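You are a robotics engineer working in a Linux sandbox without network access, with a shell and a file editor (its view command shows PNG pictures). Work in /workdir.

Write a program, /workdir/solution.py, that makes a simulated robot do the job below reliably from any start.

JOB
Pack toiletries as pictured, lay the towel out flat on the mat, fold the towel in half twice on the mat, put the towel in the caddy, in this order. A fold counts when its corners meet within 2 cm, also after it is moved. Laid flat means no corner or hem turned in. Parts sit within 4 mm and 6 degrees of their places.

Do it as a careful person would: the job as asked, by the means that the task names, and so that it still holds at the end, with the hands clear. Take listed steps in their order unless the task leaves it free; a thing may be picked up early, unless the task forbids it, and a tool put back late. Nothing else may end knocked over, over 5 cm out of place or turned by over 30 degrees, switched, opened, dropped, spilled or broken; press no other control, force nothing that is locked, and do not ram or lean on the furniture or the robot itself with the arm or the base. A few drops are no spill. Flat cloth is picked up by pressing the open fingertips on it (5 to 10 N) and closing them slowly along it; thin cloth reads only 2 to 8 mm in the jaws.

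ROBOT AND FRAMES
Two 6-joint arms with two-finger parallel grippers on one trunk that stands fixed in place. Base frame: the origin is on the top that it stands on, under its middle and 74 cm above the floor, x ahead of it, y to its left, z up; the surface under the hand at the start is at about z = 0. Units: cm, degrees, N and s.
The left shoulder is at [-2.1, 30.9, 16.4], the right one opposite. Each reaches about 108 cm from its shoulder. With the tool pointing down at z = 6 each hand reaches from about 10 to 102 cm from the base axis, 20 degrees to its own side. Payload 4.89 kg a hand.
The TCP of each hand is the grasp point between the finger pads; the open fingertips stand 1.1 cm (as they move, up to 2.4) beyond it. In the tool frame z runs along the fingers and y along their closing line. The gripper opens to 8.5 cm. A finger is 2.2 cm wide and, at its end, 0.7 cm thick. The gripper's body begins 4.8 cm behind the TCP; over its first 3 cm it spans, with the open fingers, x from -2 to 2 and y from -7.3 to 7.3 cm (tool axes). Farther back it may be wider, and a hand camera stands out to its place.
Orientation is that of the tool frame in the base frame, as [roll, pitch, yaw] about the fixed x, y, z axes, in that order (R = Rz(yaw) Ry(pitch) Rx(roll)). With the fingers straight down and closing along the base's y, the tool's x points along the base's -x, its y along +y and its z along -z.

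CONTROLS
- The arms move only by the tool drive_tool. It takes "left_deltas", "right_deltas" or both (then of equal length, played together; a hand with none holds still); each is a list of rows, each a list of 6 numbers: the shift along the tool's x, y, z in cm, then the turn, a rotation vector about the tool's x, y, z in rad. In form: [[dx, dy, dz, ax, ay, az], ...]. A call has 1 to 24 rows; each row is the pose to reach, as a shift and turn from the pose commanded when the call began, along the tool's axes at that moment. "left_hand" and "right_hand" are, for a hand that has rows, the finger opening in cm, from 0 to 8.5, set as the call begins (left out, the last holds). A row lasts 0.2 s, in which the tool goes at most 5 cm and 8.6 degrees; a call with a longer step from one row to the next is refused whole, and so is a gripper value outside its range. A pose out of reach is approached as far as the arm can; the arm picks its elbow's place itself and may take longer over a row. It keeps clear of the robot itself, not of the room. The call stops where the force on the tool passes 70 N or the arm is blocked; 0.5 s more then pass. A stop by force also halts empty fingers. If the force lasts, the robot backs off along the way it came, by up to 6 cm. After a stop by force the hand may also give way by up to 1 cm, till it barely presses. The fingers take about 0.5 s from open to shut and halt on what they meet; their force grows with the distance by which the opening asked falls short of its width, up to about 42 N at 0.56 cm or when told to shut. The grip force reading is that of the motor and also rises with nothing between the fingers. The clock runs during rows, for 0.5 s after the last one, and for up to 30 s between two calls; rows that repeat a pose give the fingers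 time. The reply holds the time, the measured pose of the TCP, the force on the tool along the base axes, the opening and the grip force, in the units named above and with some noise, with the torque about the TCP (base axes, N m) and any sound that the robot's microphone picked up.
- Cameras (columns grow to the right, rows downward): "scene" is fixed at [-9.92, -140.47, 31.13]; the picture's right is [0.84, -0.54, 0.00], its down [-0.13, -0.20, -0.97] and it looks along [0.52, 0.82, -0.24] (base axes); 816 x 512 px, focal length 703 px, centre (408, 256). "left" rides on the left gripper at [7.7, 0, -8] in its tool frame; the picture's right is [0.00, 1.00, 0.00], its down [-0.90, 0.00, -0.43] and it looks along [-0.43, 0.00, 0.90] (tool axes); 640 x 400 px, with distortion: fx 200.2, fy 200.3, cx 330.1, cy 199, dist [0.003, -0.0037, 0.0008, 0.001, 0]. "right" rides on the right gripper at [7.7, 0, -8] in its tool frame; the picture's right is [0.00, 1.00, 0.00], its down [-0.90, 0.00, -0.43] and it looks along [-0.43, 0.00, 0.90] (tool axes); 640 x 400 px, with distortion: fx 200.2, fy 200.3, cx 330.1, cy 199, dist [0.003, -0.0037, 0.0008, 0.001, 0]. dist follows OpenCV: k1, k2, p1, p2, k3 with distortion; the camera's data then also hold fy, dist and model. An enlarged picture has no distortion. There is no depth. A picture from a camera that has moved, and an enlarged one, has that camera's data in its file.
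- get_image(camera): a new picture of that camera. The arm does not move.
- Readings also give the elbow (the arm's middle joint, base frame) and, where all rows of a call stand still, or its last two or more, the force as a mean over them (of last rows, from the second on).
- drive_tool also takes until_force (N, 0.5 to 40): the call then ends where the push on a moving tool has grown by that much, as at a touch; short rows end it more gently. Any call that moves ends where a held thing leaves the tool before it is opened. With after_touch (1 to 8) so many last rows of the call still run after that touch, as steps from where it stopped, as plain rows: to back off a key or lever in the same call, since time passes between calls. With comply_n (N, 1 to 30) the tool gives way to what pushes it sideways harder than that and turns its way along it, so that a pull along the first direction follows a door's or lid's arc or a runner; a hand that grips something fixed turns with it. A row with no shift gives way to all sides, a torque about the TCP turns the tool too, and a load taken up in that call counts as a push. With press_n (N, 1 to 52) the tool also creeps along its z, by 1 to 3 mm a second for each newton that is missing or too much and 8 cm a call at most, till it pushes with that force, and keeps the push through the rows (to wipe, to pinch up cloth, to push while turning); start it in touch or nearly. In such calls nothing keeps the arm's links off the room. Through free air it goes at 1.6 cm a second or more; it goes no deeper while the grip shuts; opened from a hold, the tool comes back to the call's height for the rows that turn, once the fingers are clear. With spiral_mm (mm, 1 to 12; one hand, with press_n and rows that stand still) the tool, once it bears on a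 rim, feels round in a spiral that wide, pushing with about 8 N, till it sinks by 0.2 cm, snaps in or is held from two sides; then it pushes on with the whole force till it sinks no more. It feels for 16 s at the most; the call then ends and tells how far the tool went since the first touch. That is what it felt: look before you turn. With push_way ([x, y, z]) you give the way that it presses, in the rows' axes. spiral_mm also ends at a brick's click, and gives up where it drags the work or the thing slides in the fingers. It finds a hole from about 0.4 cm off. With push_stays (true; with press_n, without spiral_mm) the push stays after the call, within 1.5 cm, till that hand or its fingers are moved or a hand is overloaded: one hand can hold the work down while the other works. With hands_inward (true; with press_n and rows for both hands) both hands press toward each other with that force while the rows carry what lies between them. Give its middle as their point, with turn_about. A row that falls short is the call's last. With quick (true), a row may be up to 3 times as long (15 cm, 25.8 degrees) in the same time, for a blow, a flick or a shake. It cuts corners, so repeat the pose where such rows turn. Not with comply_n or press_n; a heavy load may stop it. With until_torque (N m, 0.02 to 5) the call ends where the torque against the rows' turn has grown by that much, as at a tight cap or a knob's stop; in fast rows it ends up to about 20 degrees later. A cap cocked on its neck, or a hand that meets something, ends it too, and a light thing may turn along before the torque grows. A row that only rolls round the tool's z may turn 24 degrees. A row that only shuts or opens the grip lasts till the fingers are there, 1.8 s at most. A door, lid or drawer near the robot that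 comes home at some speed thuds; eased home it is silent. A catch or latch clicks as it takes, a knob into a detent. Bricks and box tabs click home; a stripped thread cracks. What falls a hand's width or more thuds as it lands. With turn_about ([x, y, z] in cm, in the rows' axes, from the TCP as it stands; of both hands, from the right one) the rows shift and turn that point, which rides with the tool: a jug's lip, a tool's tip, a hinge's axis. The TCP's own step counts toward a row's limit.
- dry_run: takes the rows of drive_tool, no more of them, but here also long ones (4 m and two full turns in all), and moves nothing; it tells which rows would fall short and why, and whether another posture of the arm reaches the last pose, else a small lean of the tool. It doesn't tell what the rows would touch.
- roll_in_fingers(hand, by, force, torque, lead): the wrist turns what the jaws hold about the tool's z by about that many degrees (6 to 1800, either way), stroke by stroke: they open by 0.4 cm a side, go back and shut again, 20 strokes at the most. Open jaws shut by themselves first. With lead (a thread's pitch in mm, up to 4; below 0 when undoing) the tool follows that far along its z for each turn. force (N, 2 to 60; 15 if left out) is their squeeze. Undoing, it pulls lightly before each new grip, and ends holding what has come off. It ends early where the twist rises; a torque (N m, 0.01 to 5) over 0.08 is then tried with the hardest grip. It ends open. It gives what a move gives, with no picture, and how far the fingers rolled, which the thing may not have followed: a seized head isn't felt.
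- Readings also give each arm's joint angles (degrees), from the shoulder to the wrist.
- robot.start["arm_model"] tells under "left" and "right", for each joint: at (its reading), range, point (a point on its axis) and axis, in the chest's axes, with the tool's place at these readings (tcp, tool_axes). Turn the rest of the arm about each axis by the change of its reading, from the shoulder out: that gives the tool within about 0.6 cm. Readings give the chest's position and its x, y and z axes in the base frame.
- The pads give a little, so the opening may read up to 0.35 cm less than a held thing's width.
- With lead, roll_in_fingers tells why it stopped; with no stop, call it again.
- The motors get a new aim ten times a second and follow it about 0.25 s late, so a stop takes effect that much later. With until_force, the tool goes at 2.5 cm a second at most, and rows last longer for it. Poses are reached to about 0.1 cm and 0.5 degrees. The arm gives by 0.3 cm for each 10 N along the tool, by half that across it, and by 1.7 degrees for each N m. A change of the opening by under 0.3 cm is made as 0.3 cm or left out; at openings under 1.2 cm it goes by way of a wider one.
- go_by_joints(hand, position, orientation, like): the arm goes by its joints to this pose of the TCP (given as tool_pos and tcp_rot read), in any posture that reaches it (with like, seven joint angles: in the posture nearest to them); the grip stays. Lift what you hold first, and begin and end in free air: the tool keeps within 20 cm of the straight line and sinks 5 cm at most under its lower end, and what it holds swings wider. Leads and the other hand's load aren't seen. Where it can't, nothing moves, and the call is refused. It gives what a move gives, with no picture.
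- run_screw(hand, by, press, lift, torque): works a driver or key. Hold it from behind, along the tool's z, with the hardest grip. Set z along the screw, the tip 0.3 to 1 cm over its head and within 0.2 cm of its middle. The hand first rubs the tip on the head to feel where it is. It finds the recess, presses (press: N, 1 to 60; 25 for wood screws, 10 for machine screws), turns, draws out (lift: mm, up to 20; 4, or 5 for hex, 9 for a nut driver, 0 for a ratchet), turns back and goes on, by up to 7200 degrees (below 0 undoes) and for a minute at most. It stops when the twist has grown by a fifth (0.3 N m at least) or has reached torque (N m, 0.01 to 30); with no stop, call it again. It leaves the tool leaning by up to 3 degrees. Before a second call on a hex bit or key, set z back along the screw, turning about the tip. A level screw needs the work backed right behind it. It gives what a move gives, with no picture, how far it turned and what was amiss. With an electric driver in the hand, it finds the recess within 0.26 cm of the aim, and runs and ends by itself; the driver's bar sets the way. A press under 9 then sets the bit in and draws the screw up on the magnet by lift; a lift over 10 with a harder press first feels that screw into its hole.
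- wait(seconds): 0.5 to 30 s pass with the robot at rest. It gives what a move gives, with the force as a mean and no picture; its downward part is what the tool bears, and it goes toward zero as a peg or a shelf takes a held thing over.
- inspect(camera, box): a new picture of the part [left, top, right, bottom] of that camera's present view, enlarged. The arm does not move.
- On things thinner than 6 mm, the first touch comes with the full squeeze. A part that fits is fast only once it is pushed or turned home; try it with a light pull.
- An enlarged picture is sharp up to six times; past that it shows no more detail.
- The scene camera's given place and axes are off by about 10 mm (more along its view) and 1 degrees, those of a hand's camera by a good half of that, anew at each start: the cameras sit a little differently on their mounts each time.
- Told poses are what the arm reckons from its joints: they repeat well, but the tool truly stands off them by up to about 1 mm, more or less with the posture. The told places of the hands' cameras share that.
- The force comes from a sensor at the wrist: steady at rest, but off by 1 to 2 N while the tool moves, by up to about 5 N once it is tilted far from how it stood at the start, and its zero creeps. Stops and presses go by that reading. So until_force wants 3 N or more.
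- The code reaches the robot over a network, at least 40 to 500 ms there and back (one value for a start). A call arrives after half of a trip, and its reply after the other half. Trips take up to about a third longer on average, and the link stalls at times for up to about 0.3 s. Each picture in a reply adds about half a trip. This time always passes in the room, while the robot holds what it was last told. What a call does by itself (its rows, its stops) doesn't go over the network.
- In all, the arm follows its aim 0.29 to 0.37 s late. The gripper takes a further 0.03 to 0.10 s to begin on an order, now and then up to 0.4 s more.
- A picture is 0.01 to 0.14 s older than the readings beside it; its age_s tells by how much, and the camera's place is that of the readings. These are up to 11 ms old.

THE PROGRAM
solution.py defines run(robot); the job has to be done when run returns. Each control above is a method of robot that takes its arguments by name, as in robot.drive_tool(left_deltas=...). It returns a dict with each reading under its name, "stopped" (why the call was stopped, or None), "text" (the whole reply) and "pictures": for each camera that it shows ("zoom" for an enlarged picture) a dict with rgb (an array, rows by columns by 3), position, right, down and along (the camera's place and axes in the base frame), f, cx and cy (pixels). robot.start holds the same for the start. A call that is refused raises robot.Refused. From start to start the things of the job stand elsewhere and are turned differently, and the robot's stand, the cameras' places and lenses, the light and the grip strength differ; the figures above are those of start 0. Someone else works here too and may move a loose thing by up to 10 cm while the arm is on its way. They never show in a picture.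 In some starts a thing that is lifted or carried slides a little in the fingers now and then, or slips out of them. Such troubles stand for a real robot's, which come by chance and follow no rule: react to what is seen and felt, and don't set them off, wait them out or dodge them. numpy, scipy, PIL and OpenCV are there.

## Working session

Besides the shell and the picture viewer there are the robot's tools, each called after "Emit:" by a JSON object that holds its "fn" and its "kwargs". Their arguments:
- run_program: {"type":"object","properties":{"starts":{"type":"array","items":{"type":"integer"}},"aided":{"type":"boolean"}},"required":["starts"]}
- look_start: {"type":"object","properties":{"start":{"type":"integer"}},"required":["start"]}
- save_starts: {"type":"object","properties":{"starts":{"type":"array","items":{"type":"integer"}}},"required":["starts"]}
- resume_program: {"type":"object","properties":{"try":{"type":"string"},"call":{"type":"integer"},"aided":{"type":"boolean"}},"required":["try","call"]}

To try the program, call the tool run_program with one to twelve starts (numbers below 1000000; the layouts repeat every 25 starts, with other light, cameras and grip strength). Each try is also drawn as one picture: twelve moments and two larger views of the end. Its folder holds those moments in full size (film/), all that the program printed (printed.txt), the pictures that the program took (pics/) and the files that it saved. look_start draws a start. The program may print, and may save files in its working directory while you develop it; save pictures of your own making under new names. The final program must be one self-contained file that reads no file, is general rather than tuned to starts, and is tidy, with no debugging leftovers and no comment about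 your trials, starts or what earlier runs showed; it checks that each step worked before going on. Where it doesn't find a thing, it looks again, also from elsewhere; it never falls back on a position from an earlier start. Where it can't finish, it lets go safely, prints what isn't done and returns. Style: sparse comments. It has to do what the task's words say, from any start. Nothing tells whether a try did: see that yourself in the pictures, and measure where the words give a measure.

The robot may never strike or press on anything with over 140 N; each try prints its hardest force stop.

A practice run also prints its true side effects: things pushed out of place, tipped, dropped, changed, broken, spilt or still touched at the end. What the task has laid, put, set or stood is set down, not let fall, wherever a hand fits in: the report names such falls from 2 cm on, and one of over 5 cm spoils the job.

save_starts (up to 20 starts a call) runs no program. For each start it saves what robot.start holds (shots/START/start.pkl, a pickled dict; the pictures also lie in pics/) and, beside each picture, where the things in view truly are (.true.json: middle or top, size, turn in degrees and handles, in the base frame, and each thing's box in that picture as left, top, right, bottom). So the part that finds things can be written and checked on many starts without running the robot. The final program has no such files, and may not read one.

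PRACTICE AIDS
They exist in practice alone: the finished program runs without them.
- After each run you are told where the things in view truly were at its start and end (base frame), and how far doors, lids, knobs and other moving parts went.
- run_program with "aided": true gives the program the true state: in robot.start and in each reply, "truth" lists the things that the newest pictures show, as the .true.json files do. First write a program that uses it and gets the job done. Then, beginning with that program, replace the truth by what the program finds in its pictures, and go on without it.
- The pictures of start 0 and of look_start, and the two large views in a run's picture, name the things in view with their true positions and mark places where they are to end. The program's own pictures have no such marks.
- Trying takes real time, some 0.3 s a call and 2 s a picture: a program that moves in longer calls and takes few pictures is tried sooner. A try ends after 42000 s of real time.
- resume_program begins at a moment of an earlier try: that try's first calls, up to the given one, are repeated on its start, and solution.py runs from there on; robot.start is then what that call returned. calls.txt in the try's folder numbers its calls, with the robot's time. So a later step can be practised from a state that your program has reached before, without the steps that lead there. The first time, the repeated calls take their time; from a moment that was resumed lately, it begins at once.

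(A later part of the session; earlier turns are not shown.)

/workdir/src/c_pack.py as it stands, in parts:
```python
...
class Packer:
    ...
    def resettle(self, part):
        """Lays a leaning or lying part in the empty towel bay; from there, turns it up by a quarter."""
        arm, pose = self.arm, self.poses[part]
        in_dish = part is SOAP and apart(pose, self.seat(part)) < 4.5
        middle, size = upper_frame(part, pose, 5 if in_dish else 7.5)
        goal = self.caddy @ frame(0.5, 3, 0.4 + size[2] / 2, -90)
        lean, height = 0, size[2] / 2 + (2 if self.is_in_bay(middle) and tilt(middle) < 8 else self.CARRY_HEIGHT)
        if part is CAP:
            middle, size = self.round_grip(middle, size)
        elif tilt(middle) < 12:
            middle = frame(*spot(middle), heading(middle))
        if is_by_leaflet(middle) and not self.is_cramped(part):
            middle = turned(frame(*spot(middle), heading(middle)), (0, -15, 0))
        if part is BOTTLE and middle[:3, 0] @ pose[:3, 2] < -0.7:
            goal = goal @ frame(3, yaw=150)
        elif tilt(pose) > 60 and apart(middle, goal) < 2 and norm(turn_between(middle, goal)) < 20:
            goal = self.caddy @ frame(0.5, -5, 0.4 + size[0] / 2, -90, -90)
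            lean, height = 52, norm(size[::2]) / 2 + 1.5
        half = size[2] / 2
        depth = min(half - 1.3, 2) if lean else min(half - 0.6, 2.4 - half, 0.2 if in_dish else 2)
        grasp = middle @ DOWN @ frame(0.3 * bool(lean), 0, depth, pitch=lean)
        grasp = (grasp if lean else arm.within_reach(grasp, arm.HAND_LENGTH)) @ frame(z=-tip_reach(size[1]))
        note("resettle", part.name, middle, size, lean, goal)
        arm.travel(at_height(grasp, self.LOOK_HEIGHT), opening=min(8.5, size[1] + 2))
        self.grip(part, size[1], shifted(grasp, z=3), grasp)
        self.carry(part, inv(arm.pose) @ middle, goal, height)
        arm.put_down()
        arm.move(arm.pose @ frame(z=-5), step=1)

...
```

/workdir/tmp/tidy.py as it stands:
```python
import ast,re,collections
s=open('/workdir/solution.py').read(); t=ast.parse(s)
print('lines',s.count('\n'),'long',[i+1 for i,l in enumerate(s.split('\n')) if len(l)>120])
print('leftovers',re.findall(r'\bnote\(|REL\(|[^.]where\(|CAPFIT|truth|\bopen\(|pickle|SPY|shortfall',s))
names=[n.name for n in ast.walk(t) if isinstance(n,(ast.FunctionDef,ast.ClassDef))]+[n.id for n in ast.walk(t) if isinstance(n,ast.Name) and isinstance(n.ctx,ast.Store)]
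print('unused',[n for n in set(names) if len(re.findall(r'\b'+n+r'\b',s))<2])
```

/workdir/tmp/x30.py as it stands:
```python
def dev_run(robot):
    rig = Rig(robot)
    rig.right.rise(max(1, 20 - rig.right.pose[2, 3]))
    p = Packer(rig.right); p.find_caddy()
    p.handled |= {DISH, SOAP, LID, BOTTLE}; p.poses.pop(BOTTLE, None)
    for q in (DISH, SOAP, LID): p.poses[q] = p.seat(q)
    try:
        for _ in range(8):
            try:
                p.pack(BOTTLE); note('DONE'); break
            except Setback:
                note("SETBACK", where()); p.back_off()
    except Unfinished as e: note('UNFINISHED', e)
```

Emit:
{"fn": "resume_program", "kwargs": {"try": "157_start814", "call": 85, "aided": true}}

```text
start 814: the program ran to its end; ended at 408 s after 101 calls; force stops 0; side effects: none; picture: runs/159_start814/film.png
truly, at the start (base frame, cm): caddy middle [33.2, -91.1, 1.6], turned -89.0 degrees; soap dish middle [31.5, -68.5, 1.3], turned -90.0 degrees; pink soap middle [40.0, -68.5, 1.6], turned -85.0 degrees; travel shampoo middle [46.0, -76.6, 5.1], turned 0.0 degrees; soap dish lid middle [48.3, -68.5, 1.5], turned -90.0 degrees; shampoo cap middle [35.0, -76.6, 1.3], turned 90.0 degrees; towel middle [33.8, -19.8, 0.4], its own corners [[23.7, 5.0, 0.8], [16.6, -38.5, 0.3], [43.6, -44.0, 0.4], [50.4, -0.5, 0.3]], 100% lying open; mat top [38.5, -33.0, 0.2], turned -90.0 degrees; caddy top [28.5, -91.2, 0.4], turned -89.0 degrees; mosquito trap middle [47.0, 4.5, 6.8], turned -90.0 degrees; emergency lantern middle [47.3, 16.4, 7.5], turned -90.0 degrees; white toiletry tray middle [40.0, -71.0, 0.6], turned -90.0 degrees; wifi router middle [48.1, 27.8, 7.3], turned -90.0 degrees; green lead middle [32.0, 13.8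, 0.2]
truly, at the end (base frame, cm): caddy middle [31.6, -92.3, 1.6], turned -85.0 degrees; soap dish middle [44.0, -87.5, 1.3], turned -85.0 degrees; travel shampoo middle [44.8, -97.0, 5.1], turned -85.0 degrees; soap dish lid middle [44.0, -87.5, 2.6], turned -85.0 degrees; towel middle [33.8, -19.8, 0.4], its own corners [[23.7, 5.0, 0.8], [16.6, -38.5, 0.3], [43.6, -44.0, 0.4], [50.4, -0.5, 0.3]], 100% lying open; mat top [38.5, -33.0, 0.2], turned -90.0 degrees; caddy top [26.9, -92.7, 0.4], turned -85.0 degrees; caddy leaflet middle [65.1, -82.5, 13.3], turned -90.0 degrees; white toiletry tray middle [40.4, -70.9, 0.6], turned -89.0 degrees; battery pack middle [47.1, 61.2, 6.9], turned -90.0 degrees; charging chart middle [63.9, 39.0, 18.7], turned -90.0 degrees; pocket radio middle [48.4, 73.5, 4.3], turned -90.0 degrees
```

Emit:
{"fn": "resume_program", "kwargs": {"try": "157_start814", "call": 99, "aided": true}}

```text
start 814: the program ran to its end; ended at 441 s after 104 calls; force stops 0; side effects: none; picture: runs/160_start814/film.png
truly, at the start (base frame, cm): caddy middle [33.2, -91.1, 1.6], turned -89.0 degrees; soap dish middle [31.5, -68.5, 1.3], turned -90.0 degrees; pink soap middle [40.0, -68.5, 1.6], turned -85.0 degrees; travel shampoo middle [46.0, -76.6, 5.1], turned 0.0 degrees; soap dish lid middle [48.3, -68.5, 1.5], turned -90.0 degrees; shampoo cap middle [35.0, -76.6, 1.3], turned 90.0 degrees; towel middle [33.8, -19.8, 0.4], its own corners [[23.7, 5.0, 0.8], [16.6, -38.5, 0.3], [43.6, -44.0, 0.4], [50.4, -0.5, 0.3]], 100% lying open; mat top [38.5, -33.0, 0.2], turned -90.0 degrees; caddy top [28.5, -91.2, 0.4], turned -89.0 degrees; mosquito trap middle [47.0, 4.5, 6.8], turned -90.0 degrees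; emergency lantern middle [47.3, 16.4, 7.5], turned -90.0 degrees; white toiletry tray middle [40.0, -71.0, 0.6], turned -90.0 degrees; wifi router middle [48.1, 27.8, 7.3], turned -90.0 degrees; green lead middle [32.0, 13.8, 0.2]
truly, at the end (base frame, cm): caddy middle [33.0, -91.2, 1.6], turned -88.0 degrees; soap dish middle [45.6, -87.0, 1.3], turned -88.0 degrees; travel shampoo middle [52.2, -78.1, 2.4], turned 6.0 degrees; soap dish lid middle [45.6, -87.0, 2.6], turned -88.0 degrees; shampoo cap middle [38.8, -77.0, 1.3], turned 93.0 degrees; towel middle [33.8, -19.8, 0.4], its own corners [[23.7, 5.0, 0.8], [16.6, -38.5, 0.3], [43.6, -44.0, 0.4], [50.4, -0.5, 0.3]], 100% lying open; mat top [38.5, -33.0, 0.2], turned -90.0 degrees; caddy top [28.3, -91.4, 0.4], turned -88.0 degrees; caddy leaflet middle [65.4, -82.5, 13.3], turned -90.0 degrees; white toiletry tray middle [42.9, -71.2, 0.6], turned -88.0 degrees; battery pack middle [47.1, 61.2, 6.9], turned -90.0 degrees; charging chart middle [63.9, 39.0, 18.7], turned -90.0 degrees; pocket radio middle [48.4, 73.5, 4.3], turned -90.0 degrees
```

```bash
cd /workdir && for r in 159 160; do echo == $r; grep -E "^  # (other|agree|resettle|blocked|slide|SETBACK|UNFIN|DONE)|= (travel|caddy|white)| grip r" runs/${r}_start814/log.txt | cut -c1-170 | head -50; done
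```

```text
== 159
      = caddy [33.2, -91.1, 1.6] -89.0 0
      = caddy leaflet [65.1, -82.5, 13.3] -90.0 0
      = white toiletry tray [40.0, -71.0, 0.6] -90.0 0
      = travel shampoo [52.6, -79.9, 3.3] 42.0 98
  # other [ 49.84 -76.24   3.86 -64.21] 97.24 0.35
  # agree 0.97
  # resettle shampoo [ 52.59 -79.82   3.29 -47.11] [9.1  4.34 2.73] 0 [ 33.76 -88.1    1.76 -88.48]
20 grip r t=220.0 p=[52.22, -79.79, 5.77] r=[169.1, 9.8, 130.9] F=[0.2, 0.8, 0.6] o=6.34 g=0.1 {'until_force': 6} STOP row 3 (right hand): touch 
      = caddy [33.3, -91.0, 1.6] -89.0 0
      = travel shampoo [52.6, -79.8, 3.3] 41.0 97
21 grip r t=221.7 p=[52.21, -79.86, 5.69] r=[169.3, 9.8, 130.8] F=[-3.1, 0.6, 5.0] o=6.44 g=1.9 {'press_n': 6}  
  # blocked [0.72 0.67]
      = caddy [33.3, -91.0, 1.6] -88.0 0
      = travel shampoo [52.6, -79.7, 3.3] 41.0 97
  # slide [ 52.59 -79.82   3.29 -48.1 ] 31.99 [ 50.09 -79.82   3.29 -48.1 ]
      = travel shampoo [52.6, -79.7, 3.4] 39.0 89
      = caddy [31.6, -92.3, 1.6] -85.0 0
      = travel shampoo [50.1, -79.8, 3.4] 37.0 88
  # SETBACK make_room:raise Setback
      = travel shampoo [50.1, -78.7, 2.5] 33.0 82
  # other [ 47.6  -74.89   1.88  20.08] 80.92 0.41
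  # agree 0.97
  # resettle shampoo [ 50.1  -78.62   2.59 -56.5 ] [9.1  4.34 2.73] 0 [ 31.9  -89.29   1.76 -85.28]
35 grip r t=258.7 p=[50.11, -78.64, 5.02] r=[180.0, -0.1, 123.7] F=[0.5, 0.6, 1.3] o=6.37 g=0.0 {'until_force': 6} STOP row 3 (right hand): touch 
36 grip r t=260.4 p=[50.06, -78.7, 4.91] r=[-179.6, 0.1, 123.6] F=[-0.9, 1.1, 5.5] o=6.44 g=1.2 {'press_n': 6}  
  # blocked [0.83 0.55]
  # slide [ 50.1  -78.62   2.59 -56.5 ] 9.35 [ 52.18 -77.24   2.59 -56.5 ]
      = travel shampoo [50.1, -78.8, 2.5] 34.0 90
      = travel shampoo [52.1, -77.4, 2.5] 32.0 90
  # SETBACK make_room:raise Setback
  # other [ 49.76 -73.45   2.32  23.78] 88.82 0.29
  # agree 0.98
  # resettle shampoo [ 52.12 -77.34   2.42 -57.83] [9.1  4.34 2.73] 0 [ 31.9  -89.28   1.76 -85.27]
50 grip r t=298.0 p=[51.77, -77.32, 3.67] r=[167.1, 7.4, 120.5] F=[-0.4, 0.2, 0.4] o=6.34 g=0.1 {'until_force': 6}  
51 grip r t=299.6 p=[51.77, -77.38, 3.85] r=[167.2, 7.6, 120.5] F=[0.2, -0.1, 2.7] o=4.79 g=22.6 {'right_hand': 3.6}  
      = travel shampoo [52.1, -77.4, 2.6] 31.0 90
      = white toiletry tray [40.4, -70.9, 0.6] -89.0 0
      = travel shampoo [31.9, -89.3, 5.6] 5.0 97
      = travel shampoo [31.9, -89.4, 1.8] 5.0 90
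  # SETBACK pack:raise Setback
  # other [ 31.57 -84.77   1.82  82.46] 89.70 0.80
  # agree 0.95
  # resettle shampoo [ 31.96 -89.3    1.85 -85.11] [9.1  4.34 2.73] 52 [ 32.56 -97.24   4.95 -85.29]
64 grip r t=331.1 p=[32.07, -90.61, 3.0] r=[179.9, -51.8, 94.8] F=[1.7, 0.4, 0.0] o=6.34 g=0.0 {'until_force': 6}  
65 grip r t=332.6 p=[32.07, -90.62, 3.02] r=[179.9, -51.8, 94.8] F=[1.8, 0.3, 0.2] o=4.39 g=18.6 {'right_hand': 3.6}  
      = travel shampoo [31.9, -89.3, 1.8] 5.0 90
      = travel shampoo [32.4, -89.2, 1.8] -5.0 90
  # SETBACK carry:expect(arrived)
  # other [ 32.7  -84.64   1.76 -90.96] 89.62 0.92
  # agree 0.95
== 160
      = caddy [33.2, -91.2, 1.6] -89.0 0
      = caddy leaflet [65.4, -82.5, 13.3] -90.0 0
      = white toiletry tray [39.9, -71.0, 0.6] -90.0 0
      = travel shampoo [54.0, -78.9, 2.1] 0.0 90
  # other [ 53.98 -74.32   2.03 -88.97] 89.46 0.35
  # agree 0.96
  # resettle shampoo [ 53.95 -78.87   2.07 -90.66] [9.1  4.34 2.73] 0 [ 33.67 -88.11   1.76 -88.52]
20 grip r t=257.0 p=[53.63, -78.85, 4.63] r=[164.9, -0.2, 89.4] F=[-2.6, 0.3, -0.8] o=6.34 g=0.0 {'until_force': 6} STOP row 4 (right hand): touch 
21 grip r t=258.8 p=[53.81, -78.88, 4.55] r=[164.5, -0.1, 89.5] F=[-2.7, 1.1, 3.4] o=6.4 g=0.8 {'press_n': 6}  
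  # blocked [-0.97  0.01]
  # slide [ 53.95 -78.87   2.07 -90.64] 20.19 [ 51.45 -78.87   2.07 -90.64]
      = travel shampoo [54.0, -78.9, 2.0] 0.0 90
      = travel shampoo [52.4, -78.8, 2.5] 7.0 90
  # SETBACK make_room:raise Setback
  # other [ 51.9  -74.24   2.35  83.6 ] 89.20 0.37
  # agree 0.96
  # resettle shampoo [ 52.4  -78.76   2.41 -83.44] [9.1  4.34 2.73] 0 [ 33.64 -88.15   1.76 -88.56]
35 grip r t=295.1 p=[52.07, -78.82, 3.78] r=[165.1, 1.4, 96.3] F=[-0.2, 0.2, 2.0] o=6.34 g=0.1 {'until_force': 6}  
36 grip r t=296.6 p=[52.03, -78.83, 3.92] r=[165.4, 1.7, 96.0] F=[-0.3, -0.8, 4.7] o=4.85 g=23.0 {'right_hand': 3.6}  
      = caddy [33.2, -91.2, 1.6] -88.0 0
      = travel shampoo [52.3, -78.7, 2.5] 7.0 89
      = white toiletry tray [40.6, -71.0, 0.6] -89.0 0
37 grip r t=298.4 p=[52.02, -78.83, 3.93] r=[165.5, 1.7, 96.0] F=[0.1, 0.2, -0.1] o=6.83 g=0.1 {'right_hand': 6.8}  
      = travel shampoo [52.3, -78.7, 2.5] 7.0 90
  # SETBACK grip:raise Setback
  # other [ 51.88 -74.2    2.28  69.98] 88.37 0.41
  # agree 0.97
  # resettle shampoo [ 52.36 -78.73   2.41 -83.75] [9.1  4.34 2.73] 0 [ 33.63 -88.19   1.76 -88.5 ]
46 grip r t=318.4 p=[52.04, -78.73, 3.77] r=[165.3, 1.6, 95.7] F=[-0.3, 0.9, 1.9] o=6.37 g=0.0 {'until_force': 6}  
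47 grip r t=319.9 p=[52.0, -78.77, 3.92] r=[165.6, 1.7, 95.7] F=[-0.7, 0.7, 5.6] o=4.85 g=22.7 {'right_hand': 3.6}  
      = caddy [33.1, -91.2, 1.6] -88.0 0
      = travel shampoo [52.3, -78.7, 2.5] 6.0 90
      = white toiletry tray [41.3, -71.1, 0.6] -89.0 0
48 grip r t=321.6 p=[52.0, -78.78, 3.92] r=[165.6, 1.7, 95.7] F=[-0.5, 0.4, -1.1] o=6.83 g=0.0 {'right_hand': 6.8}  
  # SETBACK grip:raise Setback
  # other [ 51.87 -74.18   2.37  77.06] 89.13 0.36
  # agree 0.97
  # resettle shampoo [ 52.33 -78.71   2.44 -83.85] [9.1  4.34 2.73] 0 [ 33.56 -88.21   1.76 -88.45]
57 grip r t=341.5 p=[52.01, -78.77, 3.76] r=[165.3, 1.6, 95.7] F=[0.3, 0.7, 1.8] o=6.37 g=0.0 {'until_force': 6}  
58 grip r t=343.1 p=[51.99, -78.83, 3.93] r=[165.5, 1.8, 95.7] F=[-0.2, 0.5, 6.3] o=4.85 g=21.9 {'right_hand': 3.6}  
      = travel shampoo [52.3, -78.7, 2.6] 6.0 90
      = white toiletry tray [42.0, -71.1, 0.6] -88.0 0
59 grip r t=344.9 p=[51.99, -78.83, 3.93] r=[165.6, 1.8, 95.7] F=[0.0, 0.3, -0.3] o=6.83 g=0.0 {'right_hand': 6.8}  
      = travel shampoo [52.2, -78.4, 2.4] 8.0 82
  # SETBACK grip:raise Setback
  # other [ 51.7  -74.     1.47  39.29] 78.45 0.42
  # agree 0.95
  # resettle shampoo [ 52.25 -78.42   2.38 -81.1 ] [9.1  4.34 2.73] 0 [ 33.53 -88.2    1.76 -88.39]
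68 grip r t=365.2 p=[51.92, -78.4, 3.73] r=[165.4, 2.3, 98.3] F=[0.1, 0.1, 2.1] o=6.34 g=0.4 {'until_force': 6}  
69 grip r t=366.7 p=[51.91, -78.44, 3.9] r=[165.3, 2.0, 98.3] F=[-0.9, 1.3, 6.4] o=4.88 g=23.1 {'right_hand': 3.6}  
```

```bash
cd /workdir && sed -i 's/heading(middle)), (0, -15, 0))/heading(middle)), (0, -8, 0))/' src/c_pack.py && ./build.sh tmp/x30.py; echo
```

```text
(no output)
```

Emit:
{"fn": "resume_program", "kwargs": {"try": "157_start814", "call": 85, "aided": true}}

```text
start 814: the program ran to its end; ended at 384 s after 90 calls; force stops 0; side effects: none; picture: runs/161_start814/film.png
truly, at the start (base frame, cm): caddy middle [33.2, -91.1, 1.6], turned -89.0 degrees; soap dish middle [31.5, -68.5, 1.3], turned -90.0 degrees; pink soap middle [40.0, -68.5, 1.6], turned -85.0 degrees; travel shampoo middle [46.0, -76.6, 5.1], turned 0.0 degrees; soap dish lid middle [48.3, -68.5, 1.5], turned -90.0 degrees; shampoo cap middle [35.0, -76.6, 1.3], turned 90.0 degrees; towel middle [33.8, -19.8, 0.4], its own corners [[23.7, 5.0, 0.8], [16.6, -38.5, 0.3], [43.6, -44.0, 0.4], [50.4, -0.5, 0.3]], 100% lying open; mat top [38.5, -33.0, 0.2], turned -90.0 degrees; caddy top [28.5, -91.2, 0.4], turned -89.0 degrees; mosquito trap middle [47.0, 4.5, 6.8], turned -90.0 degrees; emergency lantern middle [47.3, 16.4, 7.5], turned -90.0 degrees; white toiletry tray middle [40.0, -71.0, 0.6], turned -90.0 degrees; wifi router middle [48.1, 27.8, 7.3], turned -90.0 degrees; green lead middle [32.0, 13.8, 0.2]
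truly, at the end (base frame, cm): caddy middle [31.5, -92.3, 1.6], turned -86.0 degrees; soap dish middle [44.0, -87.6, 1.3], turned -86.0 degrees; travel shampoo middle [44.7, -97.1, 5.1], turned -86.0 degrees; soap dish lid middle [44.0, -87.6, 2.6], turned -86.0 degrees; towel middle [33.8, -19.8, 0.4], its own corners [[23.7, 5.0, 0.8], [16.6, -38.5, 0.3], [43.6, -44.0, 0.4], [50.4, -0.5, 0.3]], 100% lying open; mat top [38.5, -33.0, 0.2], turned -90.0 degrees; caddy top [26.9, -92.7, 0.4], turned -86.0 degrees; caddy leaflet middle [65.1, -82.5, 13.3], turned -90.0 degrees; white toiletry tray middle [40.0, -71.0, 0.6], turned -90.0 degrees; battery pack middle [47.1, 61.2, 6.9], turned -90.0 degrees; charging chart middle [63.9, 39.0, 18.7], turned -90.0 degrees; pocket radio middle [48.4, 73.5, 4.3], turned -90.0 degrees
```

Emit:
{"fn": "resume_program", "kwargs": {"try": "157_start814", "call": 99, "aided": true}}

```text
start 814: the program ran to its end; ended at 498 s after 120 calls; force stops 0; side effects: none; picture: runs/162_start814/film.png
truly, at the start (base frame, cm): caddy middle [33.2, -91.1, 1.6], turned -89.0 degrees; soap dish middle [31.5, -68.5, 1.3], turned -90.0 degrees; pink soap middle [40.0, -68.5, 1.6], turned -85.0 degrees; travel shampoo middle [46.0, -76.6, 5.1], turned 0.0 degrees; soap dish lid middle [48.3, -68.5, 1.5], turned -90.0 degrees; shampoo cap middle [35.0, -76.6, 1.3], turned 90.0 degrees; towel middle [33.8, -19.8, 0.4], its own corners [[23.7, 5.0, 0.8], [16.6, -38.5, 0.3], [43.6, -44.0, 0.4], [50.4, -0.5, 0.3]], 100% lying open; mat top [38.5, -33.0, 0.2], turned -90.0 degrees; caddy top [28.5, -91.2, 0.4], turned -89.0 degrees; mosquito trap middle [47.0, 4.5, 6.8], turned -90.0 degrees; emergency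 lantern middle [47.3, 16.4, 7.5], turned -90.0 degrees; white toiletry tray middle [40.0, -71.0, 0.6], turned -90.0 degrees; wifi router middle [48.1, 27.8, 7.3], turned -90.0 degrees; green lead middle [32.0, 13.8, 0.2]
truly, at the end (base frame, cm): caddy middle [32.9, -91.2, 1.6], turned -88.0 degrees; soap dish middle [45.5, -87.0, 1.3], turned -88.0 degrees; travel shampoo middle [51.3, -77.3, 2.0], turned -4.0 degrees; soap dish lid middle [45.5, -87.0, 2.6], turned -88.0 degrees; shampoo cap middle [31.8, -75.5, 1.3], turned 86.0 degrees; towel middle [33.8, -19.8, 0.4], its own corners [[23.7, 5.0, 0.8], [16.6, -38.5, 0.3], [43.6, -44.0, 0.4], [50.4, -0.5, 0.3]], 100% lying open; mat top [38.5, -33.0, 0.2], turned -90.0 degrees; caddy top [28.2, -91.4, 0.4], turned -88.0 degrees; caddy leaflet middle [65.4, -82.6, 13.3], turned -90.0 degrees; white toiletry tray middle [37.1, -70.2, 0.6], turned -94.0 degrees; battery pack middle [47.1, 61.2, 6.9], turned -90.0 degrees; charging chart middle [63.9, 39.0, 18.7], turned -90.0 degrees; pocket radio middle [48.4, 73.5, 4.3], turned -90.0 degrees
```

```bash
cd /workdir && for r in 161 162; do echo == $r; grep -E "^  # (resettle|blocked|SETBACK|UNFIN|DONE)|= (caddy|white)| grip r.*right_hand" runs/${r}_start814/log.txt | cut -c1-130 | tail -n +4 | head -30; done
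```

```text
== 161
  # resettle shampoo [ 52.57 -79.84   3.32 -47.65] [9.1  4.34 2.73] 0 [ 33.75 -88.09   1.76 -88.47]
  # blocked [0.74 0.67]
      = caddy [31.5, -92.3, 1.6] -86.0 0
  # SETBACK make_room:raise Setback
  # resettle shampoo [ 50.04 -78.84   2.57 -55.09] [9.1  4.34 2.73] 0 [ 31.83 -89.37   1.76 -85.54]
  # blocked [0.82 0.57]
  # SETBACK make_room:raise Setback
  # resettle shampoo [ 52.04 -77.44   2.42 -55.67] [9.1  4.34 2.73] 0 [ 31.84 -89.33   1.76 -85.54]
51 grip r t=299.6 p=[51.87, -77.47, 3.82] r=[173.4, 4.6, 124.0] F=[0.2, -0.1, 1.4] o=4.59 g=19.6 {'right_hand': 3.6}  
  # SETBACK pack:raise Setback
  # resettle shampoo [ 31.89 -89.32   1.87 -85.23] [9.1  4.34 2.73] 52 [ 32.48 -97.34   4.95 -85.53]
65 grip r t=333.3 p=[31.96, -90.7, 3.09] r=[-179.9, -51.8, 95.0] F=[1.4, 0.8, 0.1] o=4.39 g=18.3 {'right_hand': 3.6}  
  # SETBACK pack:raise Setback
81 grip r t=363.9 p=[32.44, -97.51, 9.05] r=[-179.7, -0.4, -176.7] F=[0.3, 0.3, 0.2] o=2.81 g=17.6 {'right_hand': 2.1}  
  # DONE
== 162
  # resettle shampoo [ 53.97 -78.81   2.13 -90.66] [9.1  4.34 2.73] 0 [ 33.68 -88.08   1.77 -88.46]
  # blocked [-0.99  0.01]
      = white toiletry tray [39.8, -71.0, 0.6] -90.0 0
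  # SETBACK make_room:raise Setback
  # resettle shampoo [ 53.77 -78.4    2.06 -93.59] [9.1  4.34 2.73] 0 [ 33.65 -88.12   1.77 -88.51]
  # blocked [-0.99  0.06]
      = caddy [33.2, -91.2, 1.6] -88.0 0
  # SETBACK make_room:raise Setback
      = white toiletry tray [39.8, -70.9, 0.6] -90.0 0
  # resettle shampoo [ 53.87 -78.19   1.97 -92.04] [9.1  4.34 2.73] 0 [ 33.62 -88.13   1.76 -88.43]
  # blocked [-0.99  0.04]
      = white toiletry tray [39.7, -70.9, 0.6] -90.0 0
      = caddy [33.1, -91.2, 1.6] -88.0 0
      = white toiletry tray [39.1, -70.7, 0.6] -91.0 0
  # SETBACK make_room:raise Setback
  # resettle shampoo [ 53.13 -77.74   2.04 -92.97] [9.1  4.34 2.73] 0 [ 33.57 -88.17   1.76 -88.37]
66 grip r t=371.5 p=[52.89, -77.88, 3.73] r=[171.9, -0.3, 87.2] F=[1.1, -0.2, 1.6] o=5.12 g=23.0 {'right_hand': 3.6}  
      = white toiletry tray [39.0, -70.7, 0.6] -92.0 0
67 grip r t=372.8 p=[52.85, -77.87, 3.64] r=[171.9, -0.3, 87.2] F=[-2.0, 0.6, -0.6] o=6.93 g=0.1 {'right_hand': 6.8}  
      = caddy leaflet [65.4, -82.6, 13.3] -90.0 0
  # SETBACK grip:raise Setback
  # resettle shampoo [ 53.15 -77.81   1.97 -93.13] [9.1  4.34 2.73] 0 [ 33.58 -88.18   1.76 -88.36]
  # blocked [-0.99  0.05]
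      = caddy [33.0, -91.2, 1.6] -88.0 0
      = white toiletry tray [38.9, -70.6, 0.6] -92.0 0
  # SETBACK make_room:raise Setback
  # resettle shampoo [ 53.32 -77.35   1.96 -94.24] [9.1  4.34 2.73] 0 [ 33.47 -88.21   1.77 -88.21]
  # blocked [-0.99  0.07]
      = caddy [32.9, -91.2, 1.6] -88.0 0
      = white toiletry tray [37.1, -70.2, 0.6] -94.0 0
```

```bash
cd /workdir && python3 - <<'EOF'
import re
p='src/c_pack.py'; s=open(p).read()
s=s.replace('''        """Lays a leaning or lying part in the empty towel bay; from there, turns it up by a quarter."""
''','''        """Lays a leaning or lying part in the empty towel bay; from there, turns it up by a quarter.
        By the leaflet, the hand leans away from it."""
''')
open(p,'w').write(s)
EOF
./build.sh final; python3 tmp/tidy.py; cp solution.py tmp/final_163.py; diff solution.py tmp/final_157.py
```

```text
lines 1448 long []
leftovers ['gwhere(']
unused []
386,387c386
<         """Contour and area of each patch of a colour.
<         The bottle's is parted from its paler picture in the leaflet and closed over its label."""
---
>         """Contour and area of each patch of a colour; the bottle's is closed over its label."""
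390,391d388
<             before_leaflet = self.ground(np.dstack(np.indices(mask.shape)[::-1]), 0)[..., 0] < LEAFLET_X
<             mask = mask & (before_leaflet | (self.saturation > 0.36))
393c390,391
<             mask = mask & np.isin(labels, labels[before_leaflet])
---
>             before_leaflet = self.ground(np.argwhere(mask)[:, ::-1], 0)[:, 0] < LEAFLET_X
>             mask = mask & np.isin(labels, labels[mask > 0][before_leaflet])
518,521d515
< def is_by_leaflet(pose):
<     return pose[0, 3] > LEAFLET_X - 4
< 
< 
796,797d789
<         elif is_by_leaflet(middle):
<             away = np.array([-1, 0])
838,839c830
<         """Lays a leaning or lying part in the empty towel bay; from there, turns it up by a quarter.
<         By the leaflet, the hand leans away from it."""
---
>         """Lays a leaning or lying part in the empty towel bay; from there, turns it up by a quarter."""
849,850d839
<         if is_by_leaflet(middle) and not self.is_cramped(part):
<             middle = turned(frame(*spot(middle), heading(middle)), (0, -8, 0))
```

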